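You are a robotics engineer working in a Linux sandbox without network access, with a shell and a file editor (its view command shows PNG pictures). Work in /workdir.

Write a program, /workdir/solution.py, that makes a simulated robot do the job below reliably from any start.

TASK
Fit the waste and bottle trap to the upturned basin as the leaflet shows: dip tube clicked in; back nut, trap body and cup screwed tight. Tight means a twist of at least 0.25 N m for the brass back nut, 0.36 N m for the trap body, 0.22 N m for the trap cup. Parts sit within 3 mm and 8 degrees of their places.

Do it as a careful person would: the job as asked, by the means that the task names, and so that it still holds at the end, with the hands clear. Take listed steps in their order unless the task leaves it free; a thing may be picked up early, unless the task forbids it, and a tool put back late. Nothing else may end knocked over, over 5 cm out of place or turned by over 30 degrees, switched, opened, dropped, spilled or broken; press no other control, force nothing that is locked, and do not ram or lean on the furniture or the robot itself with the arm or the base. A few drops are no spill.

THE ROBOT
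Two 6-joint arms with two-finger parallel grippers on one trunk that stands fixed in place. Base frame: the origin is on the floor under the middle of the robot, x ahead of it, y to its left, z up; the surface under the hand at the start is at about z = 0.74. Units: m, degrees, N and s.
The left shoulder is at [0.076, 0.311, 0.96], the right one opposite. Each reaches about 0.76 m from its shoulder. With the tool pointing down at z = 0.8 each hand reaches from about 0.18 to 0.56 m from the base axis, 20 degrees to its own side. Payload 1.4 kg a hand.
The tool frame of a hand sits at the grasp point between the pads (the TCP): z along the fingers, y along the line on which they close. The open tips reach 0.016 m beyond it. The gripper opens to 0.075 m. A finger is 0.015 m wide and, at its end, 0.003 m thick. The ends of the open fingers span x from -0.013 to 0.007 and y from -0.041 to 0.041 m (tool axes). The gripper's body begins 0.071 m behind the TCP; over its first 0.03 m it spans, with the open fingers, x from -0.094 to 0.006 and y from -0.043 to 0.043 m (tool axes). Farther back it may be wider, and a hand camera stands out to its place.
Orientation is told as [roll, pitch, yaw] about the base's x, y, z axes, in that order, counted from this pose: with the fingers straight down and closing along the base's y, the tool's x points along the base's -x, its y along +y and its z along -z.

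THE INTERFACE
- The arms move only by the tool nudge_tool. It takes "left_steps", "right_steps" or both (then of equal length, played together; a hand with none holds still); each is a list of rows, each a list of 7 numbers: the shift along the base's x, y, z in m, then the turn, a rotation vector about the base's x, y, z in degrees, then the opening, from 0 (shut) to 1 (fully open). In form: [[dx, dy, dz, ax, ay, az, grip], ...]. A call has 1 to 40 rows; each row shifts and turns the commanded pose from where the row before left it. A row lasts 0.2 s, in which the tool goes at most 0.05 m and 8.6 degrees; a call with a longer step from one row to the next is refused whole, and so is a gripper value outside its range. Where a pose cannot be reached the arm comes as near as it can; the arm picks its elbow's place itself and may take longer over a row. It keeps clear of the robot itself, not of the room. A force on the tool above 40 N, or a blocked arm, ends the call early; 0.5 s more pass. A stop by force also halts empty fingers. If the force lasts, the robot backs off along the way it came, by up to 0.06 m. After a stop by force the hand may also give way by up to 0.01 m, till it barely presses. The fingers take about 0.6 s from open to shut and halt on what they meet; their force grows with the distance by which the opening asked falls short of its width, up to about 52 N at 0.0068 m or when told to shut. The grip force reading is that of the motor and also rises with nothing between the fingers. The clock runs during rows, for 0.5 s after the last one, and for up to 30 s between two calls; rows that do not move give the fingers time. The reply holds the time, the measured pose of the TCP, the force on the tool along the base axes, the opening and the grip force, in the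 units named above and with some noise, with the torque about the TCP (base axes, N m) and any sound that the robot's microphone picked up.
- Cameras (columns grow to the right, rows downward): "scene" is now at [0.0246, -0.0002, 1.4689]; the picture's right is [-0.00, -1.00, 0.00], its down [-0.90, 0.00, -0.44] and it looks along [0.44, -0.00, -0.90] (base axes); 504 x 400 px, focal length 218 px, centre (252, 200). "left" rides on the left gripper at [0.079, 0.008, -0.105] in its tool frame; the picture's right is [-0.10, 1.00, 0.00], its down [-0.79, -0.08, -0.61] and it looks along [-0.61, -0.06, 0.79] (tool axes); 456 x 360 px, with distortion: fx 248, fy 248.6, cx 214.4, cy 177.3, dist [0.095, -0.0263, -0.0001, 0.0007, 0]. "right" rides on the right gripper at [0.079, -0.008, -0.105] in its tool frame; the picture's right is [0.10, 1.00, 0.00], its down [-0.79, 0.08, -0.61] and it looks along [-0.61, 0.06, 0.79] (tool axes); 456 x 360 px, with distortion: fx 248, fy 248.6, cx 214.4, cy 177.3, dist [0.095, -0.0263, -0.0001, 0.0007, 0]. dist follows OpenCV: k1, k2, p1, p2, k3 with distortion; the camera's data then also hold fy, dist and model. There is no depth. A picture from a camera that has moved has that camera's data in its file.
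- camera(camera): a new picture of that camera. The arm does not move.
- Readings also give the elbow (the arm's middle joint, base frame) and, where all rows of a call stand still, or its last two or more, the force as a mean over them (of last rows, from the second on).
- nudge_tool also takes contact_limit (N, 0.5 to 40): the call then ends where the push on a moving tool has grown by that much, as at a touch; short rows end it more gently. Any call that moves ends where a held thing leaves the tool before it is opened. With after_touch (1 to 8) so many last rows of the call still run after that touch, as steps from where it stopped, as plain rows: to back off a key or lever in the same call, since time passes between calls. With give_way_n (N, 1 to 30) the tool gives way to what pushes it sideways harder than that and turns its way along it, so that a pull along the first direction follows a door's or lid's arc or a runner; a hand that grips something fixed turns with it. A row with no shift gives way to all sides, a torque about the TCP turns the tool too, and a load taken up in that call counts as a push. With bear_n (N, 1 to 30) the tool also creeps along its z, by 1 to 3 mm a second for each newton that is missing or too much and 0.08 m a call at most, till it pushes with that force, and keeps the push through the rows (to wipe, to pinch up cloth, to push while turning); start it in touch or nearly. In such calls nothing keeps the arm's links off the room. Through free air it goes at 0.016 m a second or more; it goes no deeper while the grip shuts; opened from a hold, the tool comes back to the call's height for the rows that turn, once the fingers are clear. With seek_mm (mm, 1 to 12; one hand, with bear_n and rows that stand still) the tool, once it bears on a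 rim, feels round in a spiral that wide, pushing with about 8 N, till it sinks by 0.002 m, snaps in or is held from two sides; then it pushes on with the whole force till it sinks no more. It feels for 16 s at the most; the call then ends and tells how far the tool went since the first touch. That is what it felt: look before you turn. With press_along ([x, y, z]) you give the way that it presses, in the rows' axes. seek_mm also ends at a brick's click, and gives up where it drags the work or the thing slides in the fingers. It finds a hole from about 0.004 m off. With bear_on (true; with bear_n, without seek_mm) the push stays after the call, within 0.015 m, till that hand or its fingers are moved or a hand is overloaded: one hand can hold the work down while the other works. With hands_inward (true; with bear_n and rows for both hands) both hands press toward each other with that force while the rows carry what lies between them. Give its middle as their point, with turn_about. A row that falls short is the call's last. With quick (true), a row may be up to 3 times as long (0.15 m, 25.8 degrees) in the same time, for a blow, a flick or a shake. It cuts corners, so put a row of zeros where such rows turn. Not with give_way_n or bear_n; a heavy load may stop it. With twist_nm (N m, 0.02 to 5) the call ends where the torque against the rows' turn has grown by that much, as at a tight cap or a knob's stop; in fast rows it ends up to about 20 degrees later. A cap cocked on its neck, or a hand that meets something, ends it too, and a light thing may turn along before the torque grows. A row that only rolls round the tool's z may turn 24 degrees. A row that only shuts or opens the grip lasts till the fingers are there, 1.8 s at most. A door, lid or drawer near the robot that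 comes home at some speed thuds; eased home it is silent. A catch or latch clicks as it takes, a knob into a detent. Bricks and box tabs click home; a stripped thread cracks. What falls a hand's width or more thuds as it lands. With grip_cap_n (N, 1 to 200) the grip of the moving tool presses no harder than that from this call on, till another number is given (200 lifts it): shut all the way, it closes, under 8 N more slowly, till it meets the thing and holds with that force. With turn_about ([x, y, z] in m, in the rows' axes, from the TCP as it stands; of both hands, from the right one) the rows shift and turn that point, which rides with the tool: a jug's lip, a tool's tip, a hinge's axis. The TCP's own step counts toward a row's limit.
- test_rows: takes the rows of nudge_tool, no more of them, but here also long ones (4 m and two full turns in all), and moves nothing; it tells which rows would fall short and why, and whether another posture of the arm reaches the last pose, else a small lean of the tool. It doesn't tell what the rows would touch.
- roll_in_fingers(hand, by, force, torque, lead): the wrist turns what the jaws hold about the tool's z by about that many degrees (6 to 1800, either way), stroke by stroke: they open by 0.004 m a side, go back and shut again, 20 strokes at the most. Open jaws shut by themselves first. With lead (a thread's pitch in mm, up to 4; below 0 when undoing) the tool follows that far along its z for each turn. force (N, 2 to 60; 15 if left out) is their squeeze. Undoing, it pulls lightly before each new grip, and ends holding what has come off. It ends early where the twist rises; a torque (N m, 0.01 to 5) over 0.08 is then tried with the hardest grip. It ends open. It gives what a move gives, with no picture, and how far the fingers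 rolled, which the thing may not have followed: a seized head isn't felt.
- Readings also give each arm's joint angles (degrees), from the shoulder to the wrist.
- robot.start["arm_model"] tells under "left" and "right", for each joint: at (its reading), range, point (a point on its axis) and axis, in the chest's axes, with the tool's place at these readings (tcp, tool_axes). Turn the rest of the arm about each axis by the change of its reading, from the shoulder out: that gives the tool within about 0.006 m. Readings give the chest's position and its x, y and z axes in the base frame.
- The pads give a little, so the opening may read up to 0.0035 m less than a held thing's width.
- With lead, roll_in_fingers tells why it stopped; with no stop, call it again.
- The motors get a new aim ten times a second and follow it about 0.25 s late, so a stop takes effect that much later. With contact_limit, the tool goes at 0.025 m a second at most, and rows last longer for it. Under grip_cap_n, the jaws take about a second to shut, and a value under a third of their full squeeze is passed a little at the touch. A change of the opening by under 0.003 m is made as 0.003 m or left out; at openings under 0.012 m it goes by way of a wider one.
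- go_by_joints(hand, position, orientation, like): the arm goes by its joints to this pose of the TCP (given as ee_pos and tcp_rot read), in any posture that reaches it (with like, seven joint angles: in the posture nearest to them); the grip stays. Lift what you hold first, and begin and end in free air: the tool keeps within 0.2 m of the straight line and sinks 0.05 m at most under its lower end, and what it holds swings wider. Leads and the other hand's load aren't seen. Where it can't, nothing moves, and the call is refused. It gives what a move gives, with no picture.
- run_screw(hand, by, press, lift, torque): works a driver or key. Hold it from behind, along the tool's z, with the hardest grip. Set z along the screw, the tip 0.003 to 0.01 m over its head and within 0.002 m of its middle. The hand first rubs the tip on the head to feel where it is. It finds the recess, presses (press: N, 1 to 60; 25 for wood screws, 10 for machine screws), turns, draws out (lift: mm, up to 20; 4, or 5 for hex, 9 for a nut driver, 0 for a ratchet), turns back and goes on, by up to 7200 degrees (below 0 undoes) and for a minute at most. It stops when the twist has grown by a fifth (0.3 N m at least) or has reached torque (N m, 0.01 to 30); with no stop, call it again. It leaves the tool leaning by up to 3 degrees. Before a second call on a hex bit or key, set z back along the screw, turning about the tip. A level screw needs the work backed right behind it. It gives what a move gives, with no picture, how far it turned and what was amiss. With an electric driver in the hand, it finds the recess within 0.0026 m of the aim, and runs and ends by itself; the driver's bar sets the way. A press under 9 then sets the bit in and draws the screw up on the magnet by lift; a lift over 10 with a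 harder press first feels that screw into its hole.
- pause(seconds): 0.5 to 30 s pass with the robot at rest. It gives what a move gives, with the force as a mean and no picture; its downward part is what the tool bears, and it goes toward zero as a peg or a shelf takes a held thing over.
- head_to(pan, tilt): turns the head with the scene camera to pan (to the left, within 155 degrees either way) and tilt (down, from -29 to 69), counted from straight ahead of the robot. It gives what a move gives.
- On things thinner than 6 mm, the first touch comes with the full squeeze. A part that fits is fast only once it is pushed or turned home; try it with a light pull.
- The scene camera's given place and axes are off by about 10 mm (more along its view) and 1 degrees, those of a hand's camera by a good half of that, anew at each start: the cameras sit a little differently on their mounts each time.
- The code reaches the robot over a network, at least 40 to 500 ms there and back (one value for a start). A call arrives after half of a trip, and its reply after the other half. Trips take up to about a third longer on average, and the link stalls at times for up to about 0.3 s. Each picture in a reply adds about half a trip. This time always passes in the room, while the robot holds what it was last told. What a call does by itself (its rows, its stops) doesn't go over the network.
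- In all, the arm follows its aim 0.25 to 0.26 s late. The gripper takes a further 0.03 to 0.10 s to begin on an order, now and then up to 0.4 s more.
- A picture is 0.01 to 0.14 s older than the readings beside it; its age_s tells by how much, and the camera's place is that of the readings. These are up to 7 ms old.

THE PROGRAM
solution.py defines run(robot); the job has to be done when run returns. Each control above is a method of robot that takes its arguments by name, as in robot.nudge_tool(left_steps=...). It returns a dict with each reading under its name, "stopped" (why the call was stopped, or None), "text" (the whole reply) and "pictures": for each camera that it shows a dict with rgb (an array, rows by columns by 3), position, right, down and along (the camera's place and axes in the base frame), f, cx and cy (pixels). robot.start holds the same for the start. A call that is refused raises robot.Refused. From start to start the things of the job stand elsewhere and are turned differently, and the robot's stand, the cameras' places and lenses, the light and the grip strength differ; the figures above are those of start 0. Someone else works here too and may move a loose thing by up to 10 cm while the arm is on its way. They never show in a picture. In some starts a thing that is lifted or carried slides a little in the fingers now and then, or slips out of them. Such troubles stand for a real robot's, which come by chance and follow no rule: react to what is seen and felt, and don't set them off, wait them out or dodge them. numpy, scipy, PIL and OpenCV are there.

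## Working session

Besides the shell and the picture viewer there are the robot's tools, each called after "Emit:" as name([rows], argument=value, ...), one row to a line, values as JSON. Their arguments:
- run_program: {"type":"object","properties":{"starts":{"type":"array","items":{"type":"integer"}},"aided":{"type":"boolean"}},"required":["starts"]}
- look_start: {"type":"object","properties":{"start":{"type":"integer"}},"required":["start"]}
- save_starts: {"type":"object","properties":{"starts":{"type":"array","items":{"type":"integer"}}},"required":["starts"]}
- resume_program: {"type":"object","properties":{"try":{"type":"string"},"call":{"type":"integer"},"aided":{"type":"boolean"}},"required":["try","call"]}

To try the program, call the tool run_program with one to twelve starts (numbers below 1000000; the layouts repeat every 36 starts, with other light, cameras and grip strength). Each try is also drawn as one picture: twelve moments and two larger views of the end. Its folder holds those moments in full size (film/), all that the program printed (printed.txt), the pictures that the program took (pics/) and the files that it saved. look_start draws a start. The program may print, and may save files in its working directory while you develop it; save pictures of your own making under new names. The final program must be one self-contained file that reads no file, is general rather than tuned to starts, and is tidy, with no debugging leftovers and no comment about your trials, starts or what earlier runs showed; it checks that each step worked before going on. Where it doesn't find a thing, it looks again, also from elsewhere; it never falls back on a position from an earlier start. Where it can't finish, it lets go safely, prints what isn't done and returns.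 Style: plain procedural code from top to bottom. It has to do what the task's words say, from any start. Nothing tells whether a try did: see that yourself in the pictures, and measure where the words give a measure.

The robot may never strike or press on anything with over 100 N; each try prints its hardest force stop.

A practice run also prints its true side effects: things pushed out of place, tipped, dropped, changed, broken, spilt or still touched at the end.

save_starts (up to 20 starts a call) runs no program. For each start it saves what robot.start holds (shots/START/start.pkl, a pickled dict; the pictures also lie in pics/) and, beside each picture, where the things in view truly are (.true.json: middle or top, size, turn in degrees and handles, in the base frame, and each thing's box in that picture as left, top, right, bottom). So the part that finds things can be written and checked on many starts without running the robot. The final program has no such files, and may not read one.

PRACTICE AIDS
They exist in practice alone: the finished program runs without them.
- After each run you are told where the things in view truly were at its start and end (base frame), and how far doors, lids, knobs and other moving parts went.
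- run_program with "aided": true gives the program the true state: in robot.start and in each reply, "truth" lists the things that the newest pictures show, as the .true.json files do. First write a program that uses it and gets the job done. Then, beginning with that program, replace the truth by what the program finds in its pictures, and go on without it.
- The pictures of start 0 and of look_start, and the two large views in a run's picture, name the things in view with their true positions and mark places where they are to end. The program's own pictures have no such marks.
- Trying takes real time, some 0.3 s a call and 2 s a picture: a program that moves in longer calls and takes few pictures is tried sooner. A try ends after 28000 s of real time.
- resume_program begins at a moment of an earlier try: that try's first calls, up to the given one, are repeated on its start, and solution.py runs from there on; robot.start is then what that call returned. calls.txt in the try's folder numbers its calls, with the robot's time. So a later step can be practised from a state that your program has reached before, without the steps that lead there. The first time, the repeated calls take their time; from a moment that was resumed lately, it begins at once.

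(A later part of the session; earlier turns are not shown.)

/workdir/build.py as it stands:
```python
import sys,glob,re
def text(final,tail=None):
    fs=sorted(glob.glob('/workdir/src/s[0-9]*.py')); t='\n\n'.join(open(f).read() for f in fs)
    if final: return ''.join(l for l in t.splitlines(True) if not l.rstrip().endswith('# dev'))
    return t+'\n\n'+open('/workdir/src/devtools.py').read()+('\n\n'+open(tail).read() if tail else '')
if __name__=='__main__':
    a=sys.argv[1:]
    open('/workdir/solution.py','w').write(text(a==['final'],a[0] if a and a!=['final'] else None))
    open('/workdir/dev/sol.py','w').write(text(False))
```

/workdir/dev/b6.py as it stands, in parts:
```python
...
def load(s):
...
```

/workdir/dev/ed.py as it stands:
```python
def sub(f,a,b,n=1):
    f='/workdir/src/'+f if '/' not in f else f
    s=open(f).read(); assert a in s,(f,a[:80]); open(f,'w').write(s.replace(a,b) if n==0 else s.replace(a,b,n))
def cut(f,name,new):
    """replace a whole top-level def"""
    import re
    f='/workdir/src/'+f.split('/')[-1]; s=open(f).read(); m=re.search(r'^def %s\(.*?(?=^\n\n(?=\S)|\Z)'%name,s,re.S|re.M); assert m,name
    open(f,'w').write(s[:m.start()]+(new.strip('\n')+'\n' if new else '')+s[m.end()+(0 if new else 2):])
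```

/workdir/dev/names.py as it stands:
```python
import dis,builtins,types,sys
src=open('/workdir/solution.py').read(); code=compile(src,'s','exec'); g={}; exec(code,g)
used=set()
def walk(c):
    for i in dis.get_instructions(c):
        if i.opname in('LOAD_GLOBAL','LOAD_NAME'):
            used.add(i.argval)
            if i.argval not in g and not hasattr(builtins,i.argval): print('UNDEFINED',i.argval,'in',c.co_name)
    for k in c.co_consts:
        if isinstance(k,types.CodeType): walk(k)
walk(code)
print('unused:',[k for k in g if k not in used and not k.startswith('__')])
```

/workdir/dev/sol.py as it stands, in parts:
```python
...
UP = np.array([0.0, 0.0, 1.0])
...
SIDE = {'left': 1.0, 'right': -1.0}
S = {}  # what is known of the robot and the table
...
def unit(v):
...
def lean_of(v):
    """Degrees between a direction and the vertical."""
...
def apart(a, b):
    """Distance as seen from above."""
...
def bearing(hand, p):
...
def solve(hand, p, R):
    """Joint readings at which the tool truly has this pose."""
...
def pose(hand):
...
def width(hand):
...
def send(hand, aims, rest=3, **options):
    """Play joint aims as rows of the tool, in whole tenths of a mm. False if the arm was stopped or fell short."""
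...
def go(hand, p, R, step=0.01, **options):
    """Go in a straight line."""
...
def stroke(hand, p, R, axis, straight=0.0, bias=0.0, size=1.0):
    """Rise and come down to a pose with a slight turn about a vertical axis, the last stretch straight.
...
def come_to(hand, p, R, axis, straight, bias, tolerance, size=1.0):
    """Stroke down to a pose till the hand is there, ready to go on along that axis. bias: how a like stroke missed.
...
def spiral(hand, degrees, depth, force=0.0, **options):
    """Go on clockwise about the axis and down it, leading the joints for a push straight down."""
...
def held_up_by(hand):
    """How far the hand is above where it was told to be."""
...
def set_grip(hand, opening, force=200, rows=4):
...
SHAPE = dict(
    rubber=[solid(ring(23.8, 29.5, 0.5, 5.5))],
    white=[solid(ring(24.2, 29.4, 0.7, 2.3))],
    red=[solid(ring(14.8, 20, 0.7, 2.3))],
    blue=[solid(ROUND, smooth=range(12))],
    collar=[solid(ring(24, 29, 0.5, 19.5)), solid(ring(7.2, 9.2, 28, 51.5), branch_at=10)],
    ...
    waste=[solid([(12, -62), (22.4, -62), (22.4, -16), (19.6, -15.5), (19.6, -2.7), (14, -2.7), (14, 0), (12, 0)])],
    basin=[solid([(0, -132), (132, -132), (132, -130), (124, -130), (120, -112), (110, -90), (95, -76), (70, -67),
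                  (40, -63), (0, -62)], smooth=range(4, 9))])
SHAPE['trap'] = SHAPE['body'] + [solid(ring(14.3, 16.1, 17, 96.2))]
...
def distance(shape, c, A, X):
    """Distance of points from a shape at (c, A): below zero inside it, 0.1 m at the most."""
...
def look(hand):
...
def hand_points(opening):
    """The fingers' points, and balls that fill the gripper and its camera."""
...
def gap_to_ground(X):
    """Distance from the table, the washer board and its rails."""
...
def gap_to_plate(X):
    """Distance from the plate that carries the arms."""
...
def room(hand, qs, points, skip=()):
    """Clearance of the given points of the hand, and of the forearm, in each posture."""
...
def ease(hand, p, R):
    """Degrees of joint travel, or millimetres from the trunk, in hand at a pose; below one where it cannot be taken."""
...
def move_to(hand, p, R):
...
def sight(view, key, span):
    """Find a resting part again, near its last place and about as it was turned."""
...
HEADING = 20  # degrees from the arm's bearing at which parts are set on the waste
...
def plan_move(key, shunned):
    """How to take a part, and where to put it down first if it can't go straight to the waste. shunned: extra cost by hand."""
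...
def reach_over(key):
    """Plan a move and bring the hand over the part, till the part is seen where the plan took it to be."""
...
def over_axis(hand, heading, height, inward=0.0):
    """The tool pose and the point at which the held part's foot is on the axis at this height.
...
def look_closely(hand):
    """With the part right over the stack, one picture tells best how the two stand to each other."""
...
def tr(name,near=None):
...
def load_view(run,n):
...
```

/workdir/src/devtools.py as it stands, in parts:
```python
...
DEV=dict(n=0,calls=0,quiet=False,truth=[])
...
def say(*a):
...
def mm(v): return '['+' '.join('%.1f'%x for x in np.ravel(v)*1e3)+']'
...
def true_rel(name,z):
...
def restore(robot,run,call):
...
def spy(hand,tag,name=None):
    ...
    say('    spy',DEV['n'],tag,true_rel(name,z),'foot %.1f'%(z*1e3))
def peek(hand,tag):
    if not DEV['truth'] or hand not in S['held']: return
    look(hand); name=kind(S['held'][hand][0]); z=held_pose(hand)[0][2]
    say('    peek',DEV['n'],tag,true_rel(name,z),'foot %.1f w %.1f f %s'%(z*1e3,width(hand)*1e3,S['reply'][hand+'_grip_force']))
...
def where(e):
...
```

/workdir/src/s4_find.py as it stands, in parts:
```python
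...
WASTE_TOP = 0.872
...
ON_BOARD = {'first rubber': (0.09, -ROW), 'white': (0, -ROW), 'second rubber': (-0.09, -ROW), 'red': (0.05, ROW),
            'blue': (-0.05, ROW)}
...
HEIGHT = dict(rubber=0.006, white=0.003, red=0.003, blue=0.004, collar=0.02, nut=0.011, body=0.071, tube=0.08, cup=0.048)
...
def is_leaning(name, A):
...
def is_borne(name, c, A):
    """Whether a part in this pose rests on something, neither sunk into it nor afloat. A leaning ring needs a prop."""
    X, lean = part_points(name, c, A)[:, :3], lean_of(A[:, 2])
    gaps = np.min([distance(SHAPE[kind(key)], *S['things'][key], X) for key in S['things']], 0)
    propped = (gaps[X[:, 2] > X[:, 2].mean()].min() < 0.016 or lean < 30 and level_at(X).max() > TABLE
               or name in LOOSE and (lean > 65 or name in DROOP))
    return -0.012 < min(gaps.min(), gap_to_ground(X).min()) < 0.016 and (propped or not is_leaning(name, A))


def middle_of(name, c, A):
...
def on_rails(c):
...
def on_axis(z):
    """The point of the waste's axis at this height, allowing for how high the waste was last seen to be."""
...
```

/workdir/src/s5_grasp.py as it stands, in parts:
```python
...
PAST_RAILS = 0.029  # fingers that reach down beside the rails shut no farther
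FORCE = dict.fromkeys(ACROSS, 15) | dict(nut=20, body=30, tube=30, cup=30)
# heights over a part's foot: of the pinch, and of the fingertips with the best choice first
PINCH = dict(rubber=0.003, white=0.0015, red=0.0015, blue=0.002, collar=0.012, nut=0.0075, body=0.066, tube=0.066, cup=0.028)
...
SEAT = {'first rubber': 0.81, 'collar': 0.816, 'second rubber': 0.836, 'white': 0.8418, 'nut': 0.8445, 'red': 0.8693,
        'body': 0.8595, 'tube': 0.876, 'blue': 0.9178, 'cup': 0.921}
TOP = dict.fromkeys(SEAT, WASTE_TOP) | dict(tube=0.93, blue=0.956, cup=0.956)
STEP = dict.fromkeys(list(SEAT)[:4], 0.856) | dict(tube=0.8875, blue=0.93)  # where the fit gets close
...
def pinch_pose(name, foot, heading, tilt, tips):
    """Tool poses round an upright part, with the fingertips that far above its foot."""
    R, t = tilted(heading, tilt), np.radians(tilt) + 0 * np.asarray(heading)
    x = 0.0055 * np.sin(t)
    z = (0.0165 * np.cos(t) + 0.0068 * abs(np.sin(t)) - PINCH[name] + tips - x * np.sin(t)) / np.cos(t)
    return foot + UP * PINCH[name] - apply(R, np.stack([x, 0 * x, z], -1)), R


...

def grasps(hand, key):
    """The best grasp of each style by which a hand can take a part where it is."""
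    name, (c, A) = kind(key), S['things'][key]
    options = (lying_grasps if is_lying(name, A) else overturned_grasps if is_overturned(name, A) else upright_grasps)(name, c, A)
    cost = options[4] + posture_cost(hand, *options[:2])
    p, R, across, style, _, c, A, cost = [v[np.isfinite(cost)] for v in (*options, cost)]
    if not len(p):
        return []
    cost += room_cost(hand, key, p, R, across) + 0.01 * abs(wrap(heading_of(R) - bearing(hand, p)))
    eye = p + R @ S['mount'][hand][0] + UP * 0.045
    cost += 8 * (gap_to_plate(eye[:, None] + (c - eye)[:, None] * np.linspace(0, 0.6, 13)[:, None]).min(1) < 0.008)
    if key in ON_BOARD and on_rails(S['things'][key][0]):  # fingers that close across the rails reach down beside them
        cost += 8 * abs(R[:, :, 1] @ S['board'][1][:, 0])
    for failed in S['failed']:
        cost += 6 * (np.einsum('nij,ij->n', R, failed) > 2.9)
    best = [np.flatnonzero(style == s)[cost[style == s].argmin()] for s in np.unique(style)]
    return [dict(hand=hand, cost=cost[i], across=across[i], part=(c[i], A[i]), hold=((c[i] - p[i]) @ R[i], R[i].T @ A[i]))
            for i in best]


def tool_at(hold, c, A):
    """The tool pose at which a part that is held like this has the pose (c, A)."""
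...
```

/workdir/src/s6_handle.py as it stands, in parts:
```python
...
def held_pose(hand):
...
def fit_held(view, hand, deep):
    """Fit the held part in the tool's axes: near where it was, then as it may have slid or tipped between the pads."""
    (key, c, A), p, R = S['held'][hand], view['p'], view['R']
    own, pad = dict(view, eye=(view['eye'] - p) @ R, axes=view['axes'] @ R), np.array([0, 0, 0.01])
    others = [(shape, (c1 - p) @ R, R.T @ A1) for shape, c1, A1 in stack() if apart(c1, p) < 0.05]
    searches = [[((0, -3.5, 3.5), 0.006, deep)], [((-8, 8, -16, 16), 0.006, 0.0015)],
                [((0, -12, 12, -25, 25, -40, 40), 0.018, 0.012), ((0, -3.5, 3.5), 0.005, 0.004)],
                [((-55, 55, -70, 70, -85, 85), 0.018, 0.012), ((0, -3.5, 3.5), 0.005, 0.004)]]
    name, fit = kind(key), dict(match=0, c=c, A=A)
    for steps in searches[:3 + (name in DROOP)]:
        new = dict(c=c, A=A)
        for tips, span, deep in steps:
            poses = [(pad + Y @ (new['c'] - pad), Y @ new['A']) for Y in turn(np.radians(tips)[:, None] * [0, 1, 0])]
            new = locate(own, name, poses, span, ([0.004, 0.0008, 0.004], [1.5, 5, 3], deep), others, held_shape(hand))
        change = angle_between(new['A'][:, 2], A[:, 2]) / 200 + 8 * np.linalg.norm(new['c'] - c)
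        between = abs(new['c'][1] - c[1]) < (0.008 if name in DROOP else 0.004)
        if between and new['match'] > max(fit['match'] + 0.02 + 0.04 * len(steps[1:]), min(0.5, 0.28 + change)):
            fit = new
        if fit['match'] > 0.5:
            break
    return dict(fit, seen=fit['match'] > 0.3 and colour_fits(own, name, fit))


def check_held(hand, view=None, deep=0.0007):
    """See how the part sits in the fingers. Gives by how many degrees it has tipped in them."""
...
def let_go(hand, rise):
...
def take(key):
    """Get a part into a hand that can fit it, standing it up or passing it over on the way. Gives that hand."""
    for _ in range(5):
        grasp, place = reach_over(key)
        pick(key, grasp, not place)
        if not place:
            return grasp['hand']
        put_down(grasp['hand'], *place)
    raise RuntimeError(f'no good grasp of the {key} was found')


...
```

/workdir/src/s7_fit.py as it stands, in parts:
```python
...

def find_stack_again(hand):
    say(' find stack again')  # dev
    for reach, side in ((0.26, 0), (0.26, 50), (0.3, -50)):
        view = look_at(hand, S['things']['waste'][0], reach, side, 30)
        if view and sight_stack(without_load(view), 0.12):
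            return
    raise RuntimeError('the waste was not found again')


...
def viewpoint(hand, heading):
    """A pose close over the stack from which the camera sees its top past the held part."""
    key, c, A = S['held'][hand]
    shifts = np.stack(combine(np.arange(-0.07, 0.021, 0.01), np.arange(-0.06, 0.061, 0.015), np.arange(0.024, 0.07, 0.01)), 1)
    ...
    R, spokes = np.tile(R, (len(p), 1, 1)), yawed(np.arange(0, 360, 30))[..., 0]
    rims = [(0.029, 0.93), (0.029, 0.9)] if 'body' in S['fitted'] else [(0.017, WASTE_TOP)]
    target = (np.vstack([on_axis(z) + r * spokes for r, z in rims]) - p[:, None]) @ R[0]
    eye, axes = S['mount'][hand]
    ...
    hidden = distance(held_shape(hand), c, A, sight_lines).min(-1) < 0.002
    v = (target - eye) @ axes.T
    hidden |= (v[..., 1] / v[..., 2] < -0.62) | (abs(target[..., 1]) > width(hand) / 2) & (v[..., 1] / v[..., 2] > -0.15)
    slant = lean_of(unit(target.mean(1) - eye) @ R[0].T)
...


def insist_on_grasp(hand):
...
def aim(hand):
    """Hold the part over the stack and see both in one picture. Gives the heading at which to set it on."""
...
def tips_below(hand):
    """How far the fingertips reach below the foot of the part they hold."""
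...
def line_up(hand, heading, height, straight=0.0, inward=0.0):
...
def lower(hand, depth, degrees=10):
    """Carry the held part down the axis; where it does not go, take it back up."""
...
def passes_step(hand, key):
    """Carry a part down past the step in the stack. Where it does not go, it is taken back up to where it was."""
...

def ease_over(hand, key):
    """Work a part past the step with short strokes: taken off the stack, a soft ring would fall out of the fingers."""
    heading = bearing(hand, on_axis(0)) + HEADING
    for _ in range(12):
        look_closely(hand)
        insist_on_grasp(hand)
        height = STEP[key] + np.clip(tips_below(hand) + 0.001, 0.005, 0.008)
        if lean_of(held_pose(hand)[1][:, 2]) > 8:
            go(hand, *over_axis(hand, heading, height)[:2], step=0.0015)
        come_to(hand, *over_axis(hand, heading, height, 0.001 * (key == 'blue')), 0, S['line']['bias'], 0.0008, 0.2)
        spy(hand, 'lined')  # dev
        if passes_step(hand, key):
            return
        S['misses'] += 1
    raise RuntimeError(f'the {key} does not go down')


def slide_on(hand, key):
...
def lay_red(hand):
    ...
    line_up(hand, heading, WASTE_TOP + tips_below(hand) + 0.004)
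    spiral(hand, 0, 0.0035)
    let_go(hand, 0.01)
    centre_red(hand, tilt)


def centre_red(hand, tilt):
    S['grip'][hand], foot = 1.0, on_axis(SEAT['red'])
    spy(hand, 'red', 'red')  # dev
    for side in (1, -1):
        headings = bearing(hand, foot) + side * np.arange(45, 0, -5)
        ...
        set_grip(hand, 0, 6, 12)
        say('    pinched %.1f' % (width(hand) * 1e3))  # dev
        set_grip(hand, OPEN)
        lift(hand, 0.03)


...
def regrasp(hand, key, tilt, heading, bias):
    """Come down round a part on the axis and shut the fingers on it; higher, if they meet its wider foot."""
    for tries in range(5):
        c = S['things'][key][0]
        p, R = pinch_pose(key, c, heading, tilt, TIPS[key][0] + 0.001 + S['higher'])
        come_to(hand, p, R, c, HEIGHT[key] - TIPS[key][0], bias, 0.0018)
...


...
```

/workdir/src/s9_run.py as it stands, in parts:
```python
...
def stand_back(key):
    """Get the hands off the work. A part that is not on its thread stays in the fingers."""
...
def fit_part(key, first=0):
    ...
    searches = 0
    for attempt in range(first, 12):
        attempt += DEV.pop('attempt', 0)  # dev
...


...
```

```bash
cd /workdir; cat > dev/p1.py <<'EOF'
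import sys; sys.path.insert(0,'dev')
from ed import *
# 1 mirror guard
sub('s6_handle.py',"""        if between and new['match'] >""","""        sight_line = unit(c - own['eye'])  # a thin ring that is seen edge on looks the same from above and from below
        mirrored = HEIGHT[name] < 0.007 and (new['A'][:, 2] @ sight_line) * (A[:, 2] @ sight_line) < 0 and abs(A[:, 2] @ sight_line) > 0.07
        if between and not mirrored and new['match'] >""")
# 2 viewpoint
sub('s7_fit.py',"""    rims = [(0.029, 0.93), (0.029, 0.9)] if 'body' in S['fitted'] else [(0.017, WASTE_TOP)]
""","""    rims = [(0.029, 0.93), (0.029, 0.9)] if 'body' in S['fitted'] else [(0.017, WASTE_TOP), (0.027, 0.85)][:1 + ('nut' in S['fitted'])]
""")
sub('s7_fit.py',"""hidden |= (v[..., 1] / v[..., 2] < -0.62) |""","""hidden |= (abs(v[..., 1] / v[..., 2]) > 0.62) |""")
# 3 aim
sub('s7_fit.py',"""    for _ in range(5):
        before = S['things']['waste'][0]
""","""    for tries in range(5):
        before = S['things']['waste'][0]
""")
sub('s7_fit.py',"""            find_stack_again(hand)
        elif apart(before, S['things']['waste'][0]) < 0.008 and tipped < 8:
            return heading
""","""            find_stack_again(hand)
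            if tries > 1 and apart(before, S['things']['waste'][0]) < 0.003:
                move_to(hand, *viewpoint(hand, heading))
                return heading
        elif apart(before, S['things']['waste'][0]) < 0.008 and tipped < 8:
            return heading
""")
# 4 pinch at the fingers' corner
sub('s5_grasp.py',"""    x = 0.0055 * np.sin(t)
""","""    corner = 0.0066 - (PINCH[name] - tips) / 2 / abs(np.sin(t)).clip(0.01)  # a thin ring on the table meets only the tips' lower corner
    x = np.sign(t) * np.maximum(0.0055 * abs(np.sin(t)), corner)
""")
# 5 red inside the stack
sub('s4_find.py',"""    return -0.012 < min(gaps.min(), gap_to_ground(X).min()) < 0.016 and (propped or not is_leaning(name, A))
""","""    reflection = name == 'red' and apart(c, on_axis(0)) < 0.026 and c[2] < WASTE_TOP - 0.014
    return -0.012 < min(gaps.min(), gap_to_ground(X).min()) < 0.016 and (propped or not is_leaning(name, A)) and not reflection
""")
# 6, 7
sub('s5_grasp.py',"""    eye = p + R @ S['mount'][hand][0] + UP * 0.045
    cost += 8 * (gap_to_plate(eye[:, None] + (c - eye)[:, None] * np.linspace(0, 0.6, 13)[:, None]).min(1) < 0.008)
    if key in ON_BOARD and on_rails(S['things'][key][0]):  # fingers that close across the rails reach down beside them
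        cost += 8 * abs(R[:, :, 1] @ S['board'][1][:, 0])
    for failed in S['failed']:
        cost += 6 * (np.einsum('nij,ij->n', R, failed) > 2.9)
""","""    cost += view_cost(key, p + R @ S['mount'][hand][0], middle_of(name, c, A))
    railed = key in ON_BOARD and on_rails(S['things'][key][0])
    if railed:  # fingers that close across the rails reach down beside them
        askew = abs(R[:, :, 1] @ S['board'][1][:, 0])
        cost += 8 * askew + 15 * (askew > 0.3) * (name in ('red', 'blue'))
    for failed in S['failed']:
        cost += (2 if railed else 6) * (np.einsum('nij,ij->n', R, failed) > 2.9)
""")
sub('s5_grasp.py','''def grasps(hand, key):''','''def view_cost(key, eyes, targets):
    """What it costs if the camera, on its way down, has the plate, the basin or the stack between it and the part."""
    lines = [eye[:, None] + (targets - eye)[:, None] * np.linspace(0, 0.95, 40)[:, None] for eye in (eyes + UP * 0.045, eyes + UP * 0.015)]
    cost = 8.0 * (gap_to_plate(lines[0][:, :26]).min(1) < 0.008)
    if apart(targets[0], on_axis(0)) > 0.02:
        X = np.concatenate(lines, 1)
        behind = (apart(X, on_axis(0)) < 0.027) & (X[..., 2] < TOP[key] - 0.01)
        cost += 25 * (behind | (distance(SHAPE['basin'], *S['things']['basin'], X) < -0.004)).any(1)
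    return cost


def grasps(hand, key):''')
# 8 slow release
sub('s7_fit.py',"""    spiral(hand, 0, 0.0035)
    let_go(hand, 0.01)
    centre_red(hand, tilt)
""","""    spiral(hand, 0, 0.0035)
    glance(hand, 'laid', 'red')  # dev
    for opening in np.arange(width(hand) + 0.004, 0.044, 0.0035):  # let go at once, it springs aside
        set_grip(hand, opening, rows=1)
    let_go(hand, 0.01)
    centre_red(hand, tilt)
""")
sub('s7_fit.py',"""    spy(hand, 'red', 'red')  # dev
""","""    glance(hand, 'free', 'red')  # dev
""")
sub('s7_fit.py',"""        say('    pinched %.1f' % (width(hand) * 1e3))  # dev
""","""        glance(hand, 'pinched %.1f' % (width(hand) * 1e3), 'red')  # dev
""")
sub('devtools.py',"def peek(hand,tag):","""def glance(hand,tag,name):
    if not DEV['truth']: return
    look(hand); say('    glance',DEV['n'],tag,true_rel(name,0.87))
def peek(hand,tag):""")
sub('s9_run.py',"range(first, 12)","range(first, 20)")
s=open('src/s6_handle.py').read()
s=''.join(l for l in s.splitlines(True) if 'peek(' not in l); open('src/s6_handle.py','w').write(s)
EOF
python3 dev/p1.py; python3 build.py final && python3 dev/names.py
cat > dev/t7.py <<'EOF'
def run(robot):
    try:
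        restore(robot,'093_start163',765); key='tube'; S.update(misses=0)
        stand_back(key); hand=next(iter(S['held'])); check_held(hand)
        line_up(hand, aim(hand), TOP['tube'] + 0.005)
        lower(hand, TOP['tube'] - STEP['tube'] - 0.002)
        glance(hand,'over','tube')
        send(hand, [], rest=5, bear_n=14, seek_mm=5, press_along=[0,0,-1])
        say(S['reply']['text']); glance(hand,'after','tube'); check_held(hand); say(mm(held_pose(hand)[0]-on_axis(SEAT['tube'])))
    except Exception as e: say('EXC',where(e))
EOF
python3 build.py dev/t7.py
```

```text
unused: ['run']
```

Emit:
resume_program(try="093_start163", call=765, aided=true)

```text
start 163: the program ran to its end; ended at 1892 s after 15 calls; force stops 0; side effects: trap dip is still touched; picture: runs/094_start163/film.png
truly, at the start (base frame, m): upturned steel basin middle [0.53, 0.09, 0.806], turned -90.0 degrees; thick rubber washer middle [0.359, 0.46, 0.757], turned -90.0 degrees; grey overflow collar middle [0.453, -0.191, 0.75], turned -19.0 degrees; thick rubber washer middle [0.358, 0.28, 0.757], turned -90.0 degrees; white plastic washer middle [0.358, 0.37, 0.755], turned -90.0 degrees; small red washer middle [0.45, 0.319, 0.755], turned -90.0 degrees; blue sealing ring middle [0.45, 0.419, 0.756], turned -90.0 degrees; brass back nut middle [0.436, -0.337, 0.745], turned -141.0 degrees; trap body middle [0.583, -0.141, 0.766], turned -72.0 degrees; grey dip tube middle [0.484, -0.091, 0.756], turned -154.0 degrees; trap cup middle [0.631, -0.341, 0.764], turned -16.0 degrees; blue taped plastic pipe middle [0.468, -0.515, 0.792], turned -90.0 degrees; red taped copper pipe middle [0.468, -0.565, 0.792], turned -90.0 degrees; long copper pipe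 middle [0.532, -0.515, 0.804], turned -90.0 degrees; washer board middle [0.404, 0.369, 0.747], turned -90.0 degrees; grey blanking plug middle [0.468, -0.615, 0.769], turned -90.0 degrees
truly, at the end (base frame, m): upturned steel basin middle [0.527, 0.092, 0.806], turned -93.0 degrees; grey overflow collar middle [0.538, 0.09, 0.826], turned -11.0 degrees; blue sealing ring middle [0.45, 0.419, 0.756], turned -90.0 degrees; brass back nut middle [0.527, 0.092, 0.85], turned -111.0 degrees; trap body middle [0.516, 0.082, 0.895], turned -137.0 degrees; grey dip tube middle [0.527, 0.092, 0.929], turned 177.0 degrees; trap cup middle [0.631, -0.341, 0.764], turned -16.0 degrees; trap leaflet middle [0.799, 0.244, 0.873], turned -89.0 degrees; washer board middle [0.404, 0.369, 0.747], turned -90.0 degrees; blue taped plastic pipe middle [0.468, -0.515, 0.792], turned -90.0 degrees; red taped copper pipe middle [0.468, -0.565, 0.792], turned -90.0 degrees; grey blanking plug middle [0.468, -0.615, 0.769], turned -90.0 degrees; long copper pipe middle [0.532, -0.515, 0.804], turned -90.0 degrees
```

```bash
cd /workdir; cat runs/094_start163/log.txt | cut -c1-330 | grep -vE "^(left|right)_(joint|elbow)|^chest|^head"
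```

```text
  held 1 0.61 [2.6 0.2 -3.0] tip 0.3 w 30.8 
    viewpoint [-50.0 60.0 24.0] hidden 0.00 slant 56
  held 2 0.67 [2.3 0.6 -2.8] tip 0.2 w 30.8 
  stack 2 0.75 228 [0.7 3.0 -0.4] raw [-0.1 2.6 -1.1] lean 1.1
    truly {2 -1 971 t179 y-174}
  held 3 0.68 [-0.2 -0.2 0.2] tip 0.2 w 30.8 
  stack 3 0.69 102 [0.7 0.5 0.8] raw [0.5 0.2 0.8] lean 0.4
    glance 4 over {2 0 933 t179 y176}
   !! c778 the left tool went since the first touch: [-0.0061, 0.0008, -0.002]
t: 1891.5
left_ee_pos: [0.52, 0.0876, 0.971]
left_tcp_rot: [-4.0, -61.7, -9.2]
left_contact_force: [-0.7, -1.2, 7.5]
left_mean force: [1.39, -0.39, 8.07]
left_wrist_torque: [0.13, -0.1, 0.1]
left_grip_width: 0.0308
left_grip_force: 27.0
right_ee_pos: [0.1496, -0.491, 1.0355]
right_tcp_rot: [0.6, -9.5, -65.9]
right_contact_force: [0.3, 0.3, 0.2]
right_mean force: [0.13, -0.24, -0.02]
right_wrist_torque: [-0.03, -0.02, 0.01]
right_grip_width: 0.049
right_grip_force: 0.1
left joints allow a turn about the tool's z of: [130.0, -110.0]
the left tool went since the first touch: [-0.0061, 0.0008, -0.002]
    glance 5 after {0 0 929 t174 y177}
  held 6 0.89 [1.4 -0.1 -3.5] tip 6.5 w 30.8 
[7.4 -6.2 12.1]
```

```bash
cd /workdir; cat > dev/t7.py <<'EOF'
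def foot_true():
    t=tr('tube'); b=tr('basin')
    return '%s t%d y%d'%(mm(np.array(t['centre'])-np.array(b['centre'])*[1,1,0]),t['tilt'],t['yaw'])
def run(robot):
    try:
        restore(robot,'093_start163',765); key='tube'; S.update(misses=0)
        stand_back(key); hand=next(iter(S['held'])); check_held(hand); set_grip(hand,0,50)
        line_up(hand, aim(hand), TOP['tube'] + 0.005)
        lower(hand, TOP['tube'] - STEP['tube'] - 0.002)
        heading = bearing(hand, on_axis(0)) + HEADING
        for rot in (2,2,0):
            look_closely(hand)
            come_to(hand, *over_axis(hand, heading, STEP[key]+0.007), 0, S['line']['bias'], 0.0008, 0.2)
            for k in range(7):
                look(hand); say(rot,k,foot_true(),'| est',mm(held_pose(hand)[0]-on_axis(0)),mm(middle_of('tube',*held_pose(hand))-on_axis(0)),'hu %.1f'%(held_up_by(hand)*1e3),S['reply'][hand+'_contact_force'])
                spiral(hand,rot,0.002)
            spiral(hand,-7*rot,-0.014)
        say(tr('tube'))
    except Exception as e: say('EXC',where(e))
EOF
python3 build.py dev/t7.py
```

```text
(no output)
```

Emit:
resume_program(try="093_start163", call=765, aided=true)

```text
start 163: the program ran to its end; ended at 1931 s after 64 calls; force stops 0; side effects: trap dip is still touched; picture: runs/095_start163/film.png
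truly, at the start (base frame, m): upturned steel basin middle [0.53, 0.09, 0.806], turned -90.0 degrees; thick rubber washer middle [0.359, 0.46, 0.757], turned -90.0 degrees; grey overflow collar middle [0.453, -0.191, 0.75], turned -19.0 degrees; thick rubber washer middle [0.358, 0.28, 0.757], turned -90.0 degrees; white plastic washer middle [0.358, 0.37, 0.755], turned -90.0 degrees; small red washer middle [0.45, 0.319, 0.755], turned -90.0 degrees; blue sealing ring middle [0.45, 0.419, 0.756], turned -90.0 degrees; brass back nut middle [0.436, -0.337, 0.745], turned -141.0 degrees; trap body middle [0.583, -0.141, 0.766], turned -72.0 degrees; grey dip tube middle [0.484, -0.091, 0.756], turned -154.0 degrees; trap cup middle [0.631, -0.341, 0.764], turned -16.0 degrees; blue taped plastic pipe middle [0.468, -0.515, 0.792], turned -90.0 degrees; red taped copper pipe middle [0.468, -0.565, 0.792], turned -90.0 degrees; long copper pipe middle [0.532, -0.515, 0.804], turned -90.0 degrees; washer board middle [0.404, 0.369, 0.747], turned -90.0 degrees; grey blanking plug middle [0.468, -0.615, 0.769], turned -90.0 degrees
truly, at the end (base frame, m): upturned steel basin middle [0.527, 0.092, 0.806], turned -93.0 degrees; grey overflow collar middle [0.538, 0.09, 0.826], turned -11.0 degrees; blue sealing ring middle [0.45, 0.419, 0.756], turned -90.0 degrees; brass back nut middle [0.527, 0.092, 0.85], turned -111.0 degrees; trap body middle [0.516, 0.083, 0.895], turned -137.0 degrees; grey dip tube middle [0.52, 0.093, 0.932], turned -173.0 degrees; trap cup middle [0.631, -0.341, 0.764], turned -16.0 degrees; trap leaflet middle [0.799, 0.244, 0.873], turned -89.0 degrees; washer board middle [0.404, 0.369, 0.747], turned -90.0 degrees; blue taped plastic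 pipe middle [0.468, -0.515, 0.792], turned -90.0 degrees; red taped copper pipe middle [0.468, -0.565, 0.792], turned -90.0 degrees; grey blanking plug middle [0.468, -0.615, 0.769], turned -90.0 degrees; long copper pipe middle [0.532, -0.515, 0.804], turned -90.0 degrees
```

```bash
cd /workdir; cat $(ls -d runs/* | tail -1)/log.txt | cut -c1-330 | tail -34
```

```text
    truly {-5 0 974 t174 y-174}
  held 3 0.59 [0.6 -0.1 0.2] tip 1.6 w 30.8 
  stack 3 0.66 107 [0.5 0.3 0.9] raw [0.5 0.2 0.9] lean 0.1
    truly {-4 2 940 t172 y177}
  held 4 0.71 [0.4 -0.1 0.0] tip 0.6 w 30.8 
  stack 4 0.65 167 [-0.9 -1.8 -1.5] raw [-2.1 -2.2 -1.5] lean 1.2
2 0 [-6.0 0.0 936.0] t172 y-173 | est [0.3 -0.5 895.1] [0.3 -0.5 935.1] hu 0.6 [5.3, -4.6, 0.9]
2 1 [-6.0 1.0 932.0] t172 y-175 | est [0.1 0.2 891.6] [0.1 0.2 931.6] hu -0.9 [6.5, -5.3, 1.3]
2 2 [-6.0 1.0 929.0] t172 y-177 | est [-0.4 0.0 888.4] [-0.3 0.0 928.4] hu -2.1 [6.7, -4.3, 1.0]
2 3 [-6.0 0.0 929.0] t172 y-179 | est [-0.0 -0.6 888.1] [-0.1 -0.5 928.1] hu -0.4 [6.4, -4.2, 0.7]
2 4 [-6.0 1.0 927.0] t172 y179 | est [-0.8 -0.0 886.8] [-0.8 -0.2 926.8] hu 0.3 [6.2, -5.0, 1.7]
2 5 [-5.0 1.0 925.0] t172 y177 | est [0.0 -0.3 883.8] [-0.1 -0.4 923.8] hu -0.7 [6.6, -4.8, 1.2]
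2 6 [-5.0 2.0 923.0] t172 y175 | est [-0.1 -0.2 882.4] [0.0 -0.2 922.4] hu -0.1 [6.7, -4.0, 1.1]
    truly {-6 4 936 t172 y-173}
  held 12 0.60 [-0.6 -0.2 -0.2] tip 0.9 w 30.8 
  stack 12 0.56 176 [0.1 -1.9 0.9] raw [-0.1 -2.1 0.9] lean 0.4
2 0 [-6.0 -2.0 935.0] t171 y-173 | est [0.0 0.6 894.3] [-0.1 0.5 934.3] hu -0.3 [6.9, -5.1, 0.8]
2 1 [-6.0 -1.0 933.0] t171 y-175 | est [0.4 0.2 892.5] [0.5 0.2 932.5] hu 0.0 [6.0, -4.2, 0.7]
2 2 [-7.0 -2.0 932.0] t171 y-177 | est [-0.7 -0.3 891.3] [-0.6 -0.3 931.3] hu 0.8 [6.2, -5.1, 0.9]
2 3 [-7.0 -1.0 930.0] t171 y-179 | est [-0.7 0.3 889.0] [-0.7 0.3 929.0] hu 0.5 [4.5, -4.6, 1.2]
2 4 [-6.0 1.0 927.0] t172 y179 | est [-0.3 1.0 886.2] [-0.1 1.1 926.2] hu -0.2 [5.5, -4.8, 1.3]
2 5 [-5.0 1.0 927.0] t171 y177 | est [0.5 0.8 885.7] [0.5 0.8 925.7] hu 1.2 [6.0, -5.1, 0.2]
2 6 [-5.0 1.0 927.0] t171 y175 | est [0.8 0.9 885.3] [0.8 1.0 925.3] hu 2.8 [5.4, -3.6, 1.0]
    truly {-5 1 938 t171 y-173}
  held 20 0.63 [0.0 -0.8 -0.1] tip 0.7 w 30.8 
  stack 20 0.53 161 [-0.5 -0.3 -0.1] raw [-0.8 -1.1 -0.1] lean 0.9
0 0 [-7.0 -2.0 935.0] t171 y-173 | est [0.1 -0.1 895.3] [0.1 0.0 935.3] hu 0.8 [5.9, -5.0, 1.8]
0 1 [-7.0 -2.0 934.0] t171 y-173 | est [-0.8 -1.9 892.2] [-0.7 -1.8 932.2] hu -0.3 [0.4, -1.3, 3.0]
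0 2 [-6.0 -1.0 933.0] t171 y-173 | est [0.1 1.3 891.1] [0.2 1.2 931.1] hu 0.6 [-0.5, -1.5, 3.8]
0 3 [-7.0 0.0 931.0] t171 y-173 | est [-1.1 -0.4 889.3] [-1.1 -0.5 929.3] hu 0.8 [0.6, 0.7, 2.9]
0 4 [-6.0 -1.0 930.0] t171 y-173 | est [0.1 0.6 888.1] [0.1 0.8 928.1] hu 1.6 [0.4, -0.7, 2.7]
0 5 [-6.0 -1.0 929.0] t171 y-173 | est [-0.5 -2.0 886.5] [-0.7 -1.8 926.5] hu 2.0 [0.6, 0.3, 2.9]
0 6 [-6.0 0.0 926.0] t171 y-173 | est [0.6 2.0 884.3] [0.5 1.9 924.3] hu 1.7 [-1.6, 0.3, 2.4]
{'name': 'grey dip tube', 'centre': [0.521, 0.092, 0.926], 'size': [0.032, 0.032, 0.08], 'yaw': -173.0, 'tilt': 171, 'foot_top_z': [0.884, 0.969]}
```

```bash
cd /workdir; cat > dev/p1.py <<'EOF'
import sys; sys.path.insert(0,'dev')
from ed import *
cut('s7_fit.py','ease_over','''def ease_over(hand, key):
    """Work a part past the step with short strokes: taken off the stack, a soft ring would fall out of the fingers."""
    heading = bearing(hand, on_axis(0)) + HEADING
    for _ in range(12):
        for see in (check_held, look_closely):  # the stack is sighted only once a stroke has taken up the joints' play
            see(hand)
            insist_on_grasp(hand)
            height = STEP[key] + np.clip(tips_below(hand) + 0.001, 0.005, 0.008)
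            if lean_of(held_pose(hand)[1][:, 2]) > 8:
                go(hand, *over_axis(hand, heading, height)[:2], step=0.0015)
            come_to(hand, *over_axis(hand, heading, height, 0.001 * (key == 'blue')), 0, S['line']['bias'], 0.0008, 0.2)
        spy(hand, 'lined')  # dev
        if passes_step(hand, key):
            return
        S['misses'] += 1
    raise RuntimeError(f'the {key} does not go down')
''')
sub('s5_grasp.py',"body=30, tube=30","body=30, tube=45")
EOF
python3 dev/p1.py; sed -n '/^def ease_over/,/^def slide_on/p' src/s7_fit.py | tail -5
cat > dev/t7.py <<'EOF'
def run(robot):
    try:
        restore(robot,'093_start144',199); key='nut'; S['failed']=[]
        grasp,place=reach_over(key); hand=grasp['hand']
        p, R = tool_at(grasp['hold'], *S['things'][key])
        bias = stroke(hand, p + UP * 0.015, R, p)
        sight(look(hand), key, 0.01)
        p, R = tool_at(grasp['hold'], *S['things'][key])
        come_to(hand,p+UP*0.012,R,p,0,bias,0.0014)
        for k in range(8):
            spiral(hand,0,0.003)
            say(k,'hu %.1f'%(held_up_by(hand)*1e3),mm(pose(hand)[0]),S['reply'][hand+'_contact_force'],S['reply'][hand+'_wrist_torque'])
        look(hand)
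        r=robot.camera(camera='scene'); cv2.imwrite('scene.png',r['pictures']['scene']['rgb'][...,::-1])
    except Exception as e: say('EXC',where(e))
EOF
python3 build.py dev/t7.py
```

```text
        S['misses'] += 1
    raise RuntimeError(f'the {key} does not go down')


def slide_on(hand, key):
```

Emit:
resume_program(try="093_start144", call=199, aided=true)

```text
start 144: the program ran to its end; ended at 543 s after 16 calls; force stops 0; side effects: trap basin is still touched; picture: runs/096_start144/film.png
truly, at the start (base frame, m): upturned steel basin middle [0.422, 0.043, 0.806], turned -89.0 degrees; thick rubber washer middle [0.347, 0.449, 0.757], turned -87.0 degrees; grey overflow collar middle [0.349, -0.194, 0.75], turned 37.0 degrees; thick rubber washer middle [0.356, 0.269, 0.757], turned -87.0 degrees; white plastic washer middle [0.351, 0.359, 0.755], turned -87.0 degrees; small red washer middle [0.446, 0.313, 0.755], turned -87.0 degrees; blue sealing ring middle [0.441, 0.413, 0.756], turned -87.0 degrees; brass back nut middle [0.208, -0.005, 0.745], turned -32.0 degrees; trap body middle [0.466, -0.178, 0.766], turned -84.0 degrees; grey dip tube middle [0.359, -0.393, 0.756], turned -20.0 degrees; trap cup middle [0.473, -0.427, 0.764], turned -47.0 degrees; washer board middle [0.397, 0.361, 0.747], turned -87.0 degrees
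truly, at the end (base frame, m): upturned steel basin middle [0.422, 0.043, 0.806], turned -89.0 degrees; thick rubber washer middle [0.422, 0.043, 0.839], turned 136.0 degrees; grey overflow collar middle [0.429, 0.051, 0.826], turned 50.0 degrees; thick rubber washer middle [0.422, 0.042, 0.813], turned -43.0 degrees; white plastic washer middle [0.422, 0.043, 0.843], turned 135.0 degrees; small red washer middle [0.446, 0.313, 0.755], turned -87.0 degrees; blue sealing ring middle [0.441, 0.413, 0.756], turned -87.0 degrees; brass back nut middle [0.208, -0.005, 0.745], turned -32.0 degrees; trap body middle [0.466, -0.178, 0.766], turned -84.0 degrees; trap cup middle [0.473, -0.427, 0.764], turned -47.0 degrees; washer board middle [0.397, 0.361, 0.747], turned -87.0 degrees
```

```bash
cd /workdir; R=$(ls -d runs/* | tail -1); cat $R/log.txt | cut -c1-200 | tail -16; ls $R; python3 -c "
import cv2,glob,pickle,numpy as np
R='$R'
a=cv2.imread(R+'/scene.png')[200:400,150:380]; a=cv2.resize(a,None,fx=3,fy=3,interpolation=cv2.INTER_CUBIC)
d=pickle.load(open(sorted(glob.glob(R+'/v*.pkl'))[-1],'rb')); b=d['pic']['rgb'][60:300,100:340,::-1]; b=cv2.resize(b,(600,600))
cv2.imwrite('dev/z.png',np.hstack([a,b]))"
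```

```text
 plan nut right cost 14/12 tilt -15 hd -68 -> [460.0 -320.0] up
  seen 1 nut 0.64 0.75 raw z 742.3 lean 2.6 [205.1 -4.5 740.6] {off -3 1 1 y-32/27}
  seen 2 nut 0.63 0.84 raw z 742.6 lean 2.3 [206.3 -4.7 741.0] {off -2 0 1 y-32/26}
0 hu 0.3 [209.0 -5.7 770.9] [-0.1, 1.6, 4.0] [0.2, -0.42, -0.13]
1 hu 3.3 [207.1 -5.0 770.9] [-2.1, -2.9, 5.4] [0.25, -0.47, -0.13]
2 hu 6.6 [209.8 -5.1 771.3] [-4.7, -4.5, 5.4] [0.25, -0.4, -0.17]
3 hu 9.0 [207.7 -4.3 770.7] [-0.1, -1.7, 8.4] [0.43, -0.86, -0.15]
4 hu 11.8 [208.1 -3.7 770.5] [-2.3, -0.5, 9.7] [0.34, -0.95, -0.18]
5 hu 14.6 [206.9 -3.2 770.2] [-2.7, -3.4, 12.9] [0.62, -1.25, -0.25]
6 hu 17.1 [208.4 -3.9 769.7] [-3.8, -3.5, 13.7] [0.69, -1.56, -0.21]
7 hu 20.1 [206.9 -2.7 769.7] [-4.0, -5.2, 15.5] [0.77, -1.63, -0.32]
calls.txt
film
film.png
fits.pkl
log.txt
pics
printed.txt
scene.png
solution.py
strokes.pkl
v001.pkl
v002.pkl
v003.pkl
```

View /workdir/dev/z.png

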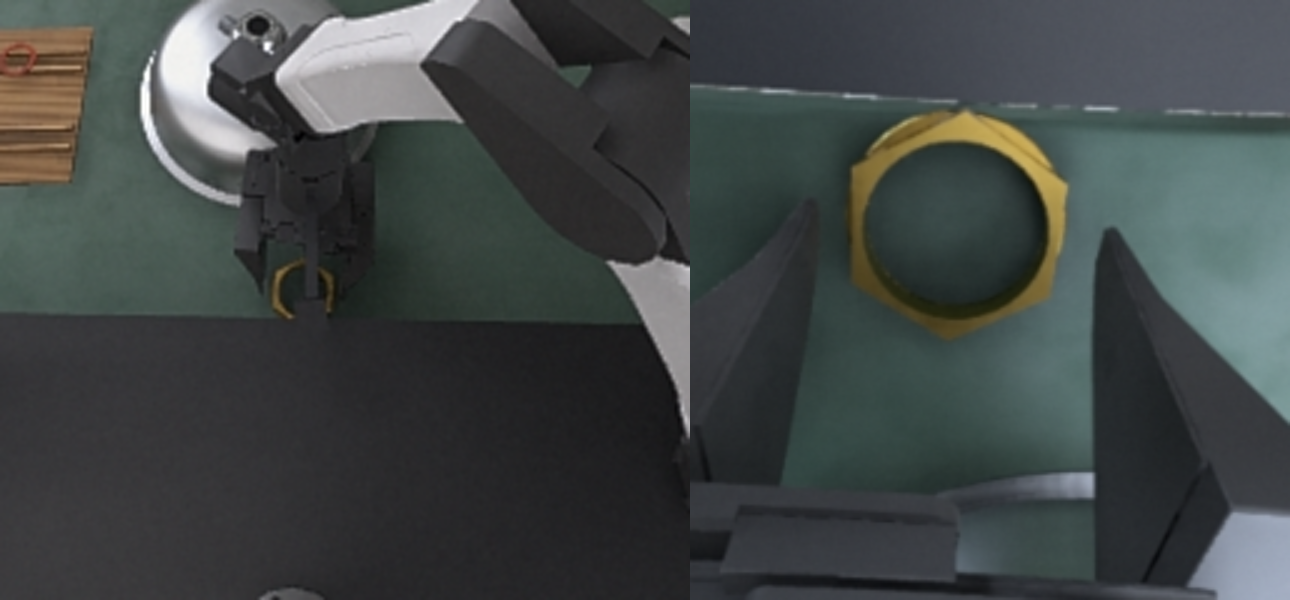

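```bash
cd /workdir; cat > dev/j6.py <<'EOF'
import sys,glob,pickle,numpy as np
seen=set()
for R in sorted(glob.glob('/workdir/runs/0[6-9]*')):
    try: log=open(R+'/log.txt').read()
    except: continue
    if 'find again' not in log: continue
    for f in sorted(glob.glob(R+'/v*.pkl'))[::3]:
        try: d=pickle.load(open(f,'rb'))
        except: continue
        st=d['state']
        if st.get('held') or not d['truth']: continue
        T={t['name']:t for t in d['truth']}
        if 'upturned steel basin' not in T: continue
        b=np.array(T['upturned steel basin']['centre'])
        for t in d['truth']:
            r=np.hypot(*(np.array(t['centre'])-b)[:2])
            if 0.045<r<0.15 and t['name']!='upturned steel basin' and (t['centre'][2]>0.77 or 10<t['tilt']<80): seen.add((round(r,2),t['name'][:12],t['centre'][2],t['tilt']))
print(*sorted(seen),sep='\n')
EOF
timeout 250 python3 dev/j6.py | awk '!s[$1 $2 $3]++' | tr '\n' ' '; grep -n "SHAPE\['basin'\]\|'basin'" src/*.py | cut -c1-150
```

```text
(np.float64(0.05), 'small red wa', 0.808, 127) (np.float64(0.06), 'blue sealing', 0.812, 180) (np.float64(0.06), 'brass back n', 0.815, 0) (np.float64(0.06), 'small red wa', 0.811, 180) (np.float64(0.07), 'blue sealing', 0.811, 170) (np.float64(0.07), 'white plasti', 0.811, 10) (np.float64(0.08), 'blue sealing', 0.81, 169) (np.float64(0.08), 'white plasti', 0.81, 169) (np.float64(0.09), 'blue sealing', 0.808, 168) src/devtools.py:4:SH={'upturned steel basin':'basin','brass back nut':'nut','grey overflow collar':'collar','trap body':'body','grey dip tube':'tube',
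src/devtools.py:28:    b=tr('basin')
src/s3_room.py:73:        near = apart(X, c) < (0.24 if key == 'basin' else 0.18)
src/s3_room.py:153:    hidden = distance(SHAPE['basin'], *S['things']['basin'], sight).min(1) < 0.02
src/s4_find.py:44:    if 'basin' in S['things']:
src/s4_find.py:46:        bare &= (distance(SHAPE['basin'], *S['things']['basin'], sight_lines).min(-1) > 0.008) & (board_shadow(view) == 0)
src/s4_find.py:69:    say('basin', mm(GRID.reshape(-1, 3)[score.argmax()]), '%.2f' % score.max())  # dev
src/s4_find.py:214:    return is_leaning(name, A) or apart(c, S['things']['basin'][0]) < 0.115
src/s4_find.py:366:    for key in ['basin', 'waste', *S['fitted']]:
src/s5_grasp.py:110:        cost += 25 * (behind | (distance(SHAPE['basin'], *S['things']['basin'], X) < -0.004)).any(1)
src/s6_handle.py:163:    touch = min(gap_to_ground(fingers).min(), distance(SHAPE['basin'], *S['things']['basin'], fingers).min()) < 0.0015
src/s6_handle.py:256:    covered = np.max([shadow(view, SHAPE[kind(key)], *S['things'][key]) for key in S['things'] if key != 'basin'], 0)
```

```bash
cd /workdir; sed -n 38,72p src/s4_find.py | cut -c1-160; sed -n '/^def park/,/^def look_at/p' src/s3_room.py | head -3
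```

```text
    rows, columns = np.indices(view['grey'].shape)
    X = on_level(view, np.dstack([columns, rows]), TABLE)
    past_plate = gap_to_plate(X + (view['eye'] - X) * np.clip((0.857 - TABLE) / (view['eye'][2] - TABLE), 0, 1)) > 0.006
    free = view['free'] * past_plate
    area = (abs(X[..., 0] - 0.45) < 0.3) & (abs(X[..., 1]) < 0.8) & (free > 0)
    bare = on_grid(S['edge'], X) > 0 if 'edge' in S else np.ones_like(area)
    if 'basin' in S['things']:
        sight_lines = X[..., None, :] + (view['eye'] - X)[..., None, :] * np.linspace(0.02, 0.7, 12)[:, None]
        bare &= (distance(SHAPE['basin'], *S['things']['basin'], sight_lines).min(-1) > 0.008) & (board_shadow(view) == 0)
    return dict(view, off=off_table(view, area), bare=bare, free=free)


def from_above(values, height=0.0):
    """A map of the head's picture, laid out on the grid of the table."""
    return sample(values.astype(np.float32), project(S['head'], GRID + UP * height))


def ring_mean(values, inner, outer):
    r = np.hypot(*np.mgrid[-40:41, -40:41]) * CELL
    kernel = ((r >= inner) & (r <= outer)).astype(np.float32)
    return cv2.filter2D(values, -1, kernel / kernel.sum())


def wooden():
    tan = S['head']['warm'] - S['head']['cool']
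    return from_above((tan - np.median(tan[S['head']['off'] < 0.5]) > 0.2) & (S['head']['off'] > 2), 0.008)


def find_basin():
    steel, green = from_above(S['head']['off'] > 0.9, 0.02) * (1 - wooden()), from_above(S['head']['off'] < 0.9)
    score = (ring_mean(steel, 0, 0.115) + ring_mean(green, 0.14, 0.16)) * (abs(GRID[..., 0] - 0.48) < 0.24)
    say('basin', mm(GRID.reshape(-1, 3)[score.argmax()]), '%.2f' % score.max())  # dev
    return at_height(GRID.reshape(-1, 3)[score.argmax()], WASTE_TOP) if score.max() > 1.1 else None


def park(hand):
    follow(hand, way_to(hand, FOLDED + np.radians([65 * SIDE[hand], 0, 0, 0, 0, 0])))
    S['out'].discard(hand)
```

```bash
cd /workdir; cat > dev/p1.py <<'EOF'
import sys; sys.path.insert(0,'dev')
from ed import *
sub('s2_vision.py',"""(120, -112), (110, -90), (95, -76), (70, -67),
                  (40, -63), (0, -62)], smooth=range(4, 9))])""","""(120, -112), (113, -72), (105, -67), (70, -63),
                  (0, -62)])])""")
EOF
python3 dev/p1.py; python3 build.py final && python3 dev/names.py; cat > dev/j1.py <<'EOF'
from sol import *
import re,glob,time
restore(None,'093_start144',199); DEV['quiet']='print'; S['failed']=[]
for k in range(4):
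    g,pl=plan_move('nut',dict.fromkeys(SIDE,0)); S['failed'].append(tool_at(g['hold'],*g['part'])[1])
    p,R=tool_at(g['hold'],*g['part']); print(room(g['hand'],solve(g['hand'],p[None],R[None]),hand_points(0.07),['nut']),ease(g['hand'],p,R))
load_view('093_start140',95); 
call=int(re.findall(r'== retry red call (\d+)',open('/workdir/runs/093_start140/log.txt').read())[0])
restore(None,'093_start140',call); DEV['quiet']='print'; S['failed']=[]
v=load_view('093_start140',96); c,A=S['things']['red']; print(c,lean_of(A[:,2]),S['things']['waste'][0])
for k in range(4):
    t=time.time(); g,pl=plan_move('red',dict.fromkeys(SIDE,0)); S['failed'].append(tool_at(g['hold'],*g['part'])[1]); p,R=tool_at(g['hold'],*g['part']); print(mm(p),R[:,2],mm(p+R@S['mount'][g['hand']][0]),time.time()-t)
EOF
cd dev; python3 j1.py
```

```text
unused: ['run']
 plan nut right cost 34/31 tilt -15 hd -68 -> [460.0 -320.0] up
(array([-0.002]), array([0.0048])) 2.9032753899126273
 plan nut right cost 40/37 tilt -15 hd -68 -> [460.0 -320.0] up
(array([-0.002]), array([0.0048])) 2.9032753899126273
 plan nut right cost 46/43 tilt -15 hd -68 -> [460.0 -320.0] up
(array([-0.002]), array([0.0048])) 2.9032753899126273
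 plan nut right cost 52/49 tilt -15 hd -68 -> [460.0 -320.0] up
(array([-0.002]), array([0.0048])) 2.9032753899126273
[0.4114 0.1138 0.8199] 86.64328062988201 [0.379  0.0898 0.8724]
 plan red left cost 63/51 tilt -44 hd -131
[396.6 117.4 836.7] [ 0.6833 -0.1358 -0.7174] [374.3 170.1 950.3] 1.5343923568725586
 plan red left cost 65/46 tilt -41 hd -135
[402.0 98.8 838.0] [ 0.2952  0.592  -0.7499] [439.4 38.2 943.4] 1.5704972743988037
 plan red left cost 69/57 tilt -44 hd -131
[396.6 117.4 836.7] [ 0.6833 -0.1358 -0.7174] [374.3 170.1 950.3] 1.556152105331421
 plan red left cost 71/52 tilt -41 hd -135
[402.0 98.8 838.0] [ 0.2952  0.592  -0.7499] [439.4 38.2 943.4] 1.3930697441101074
```

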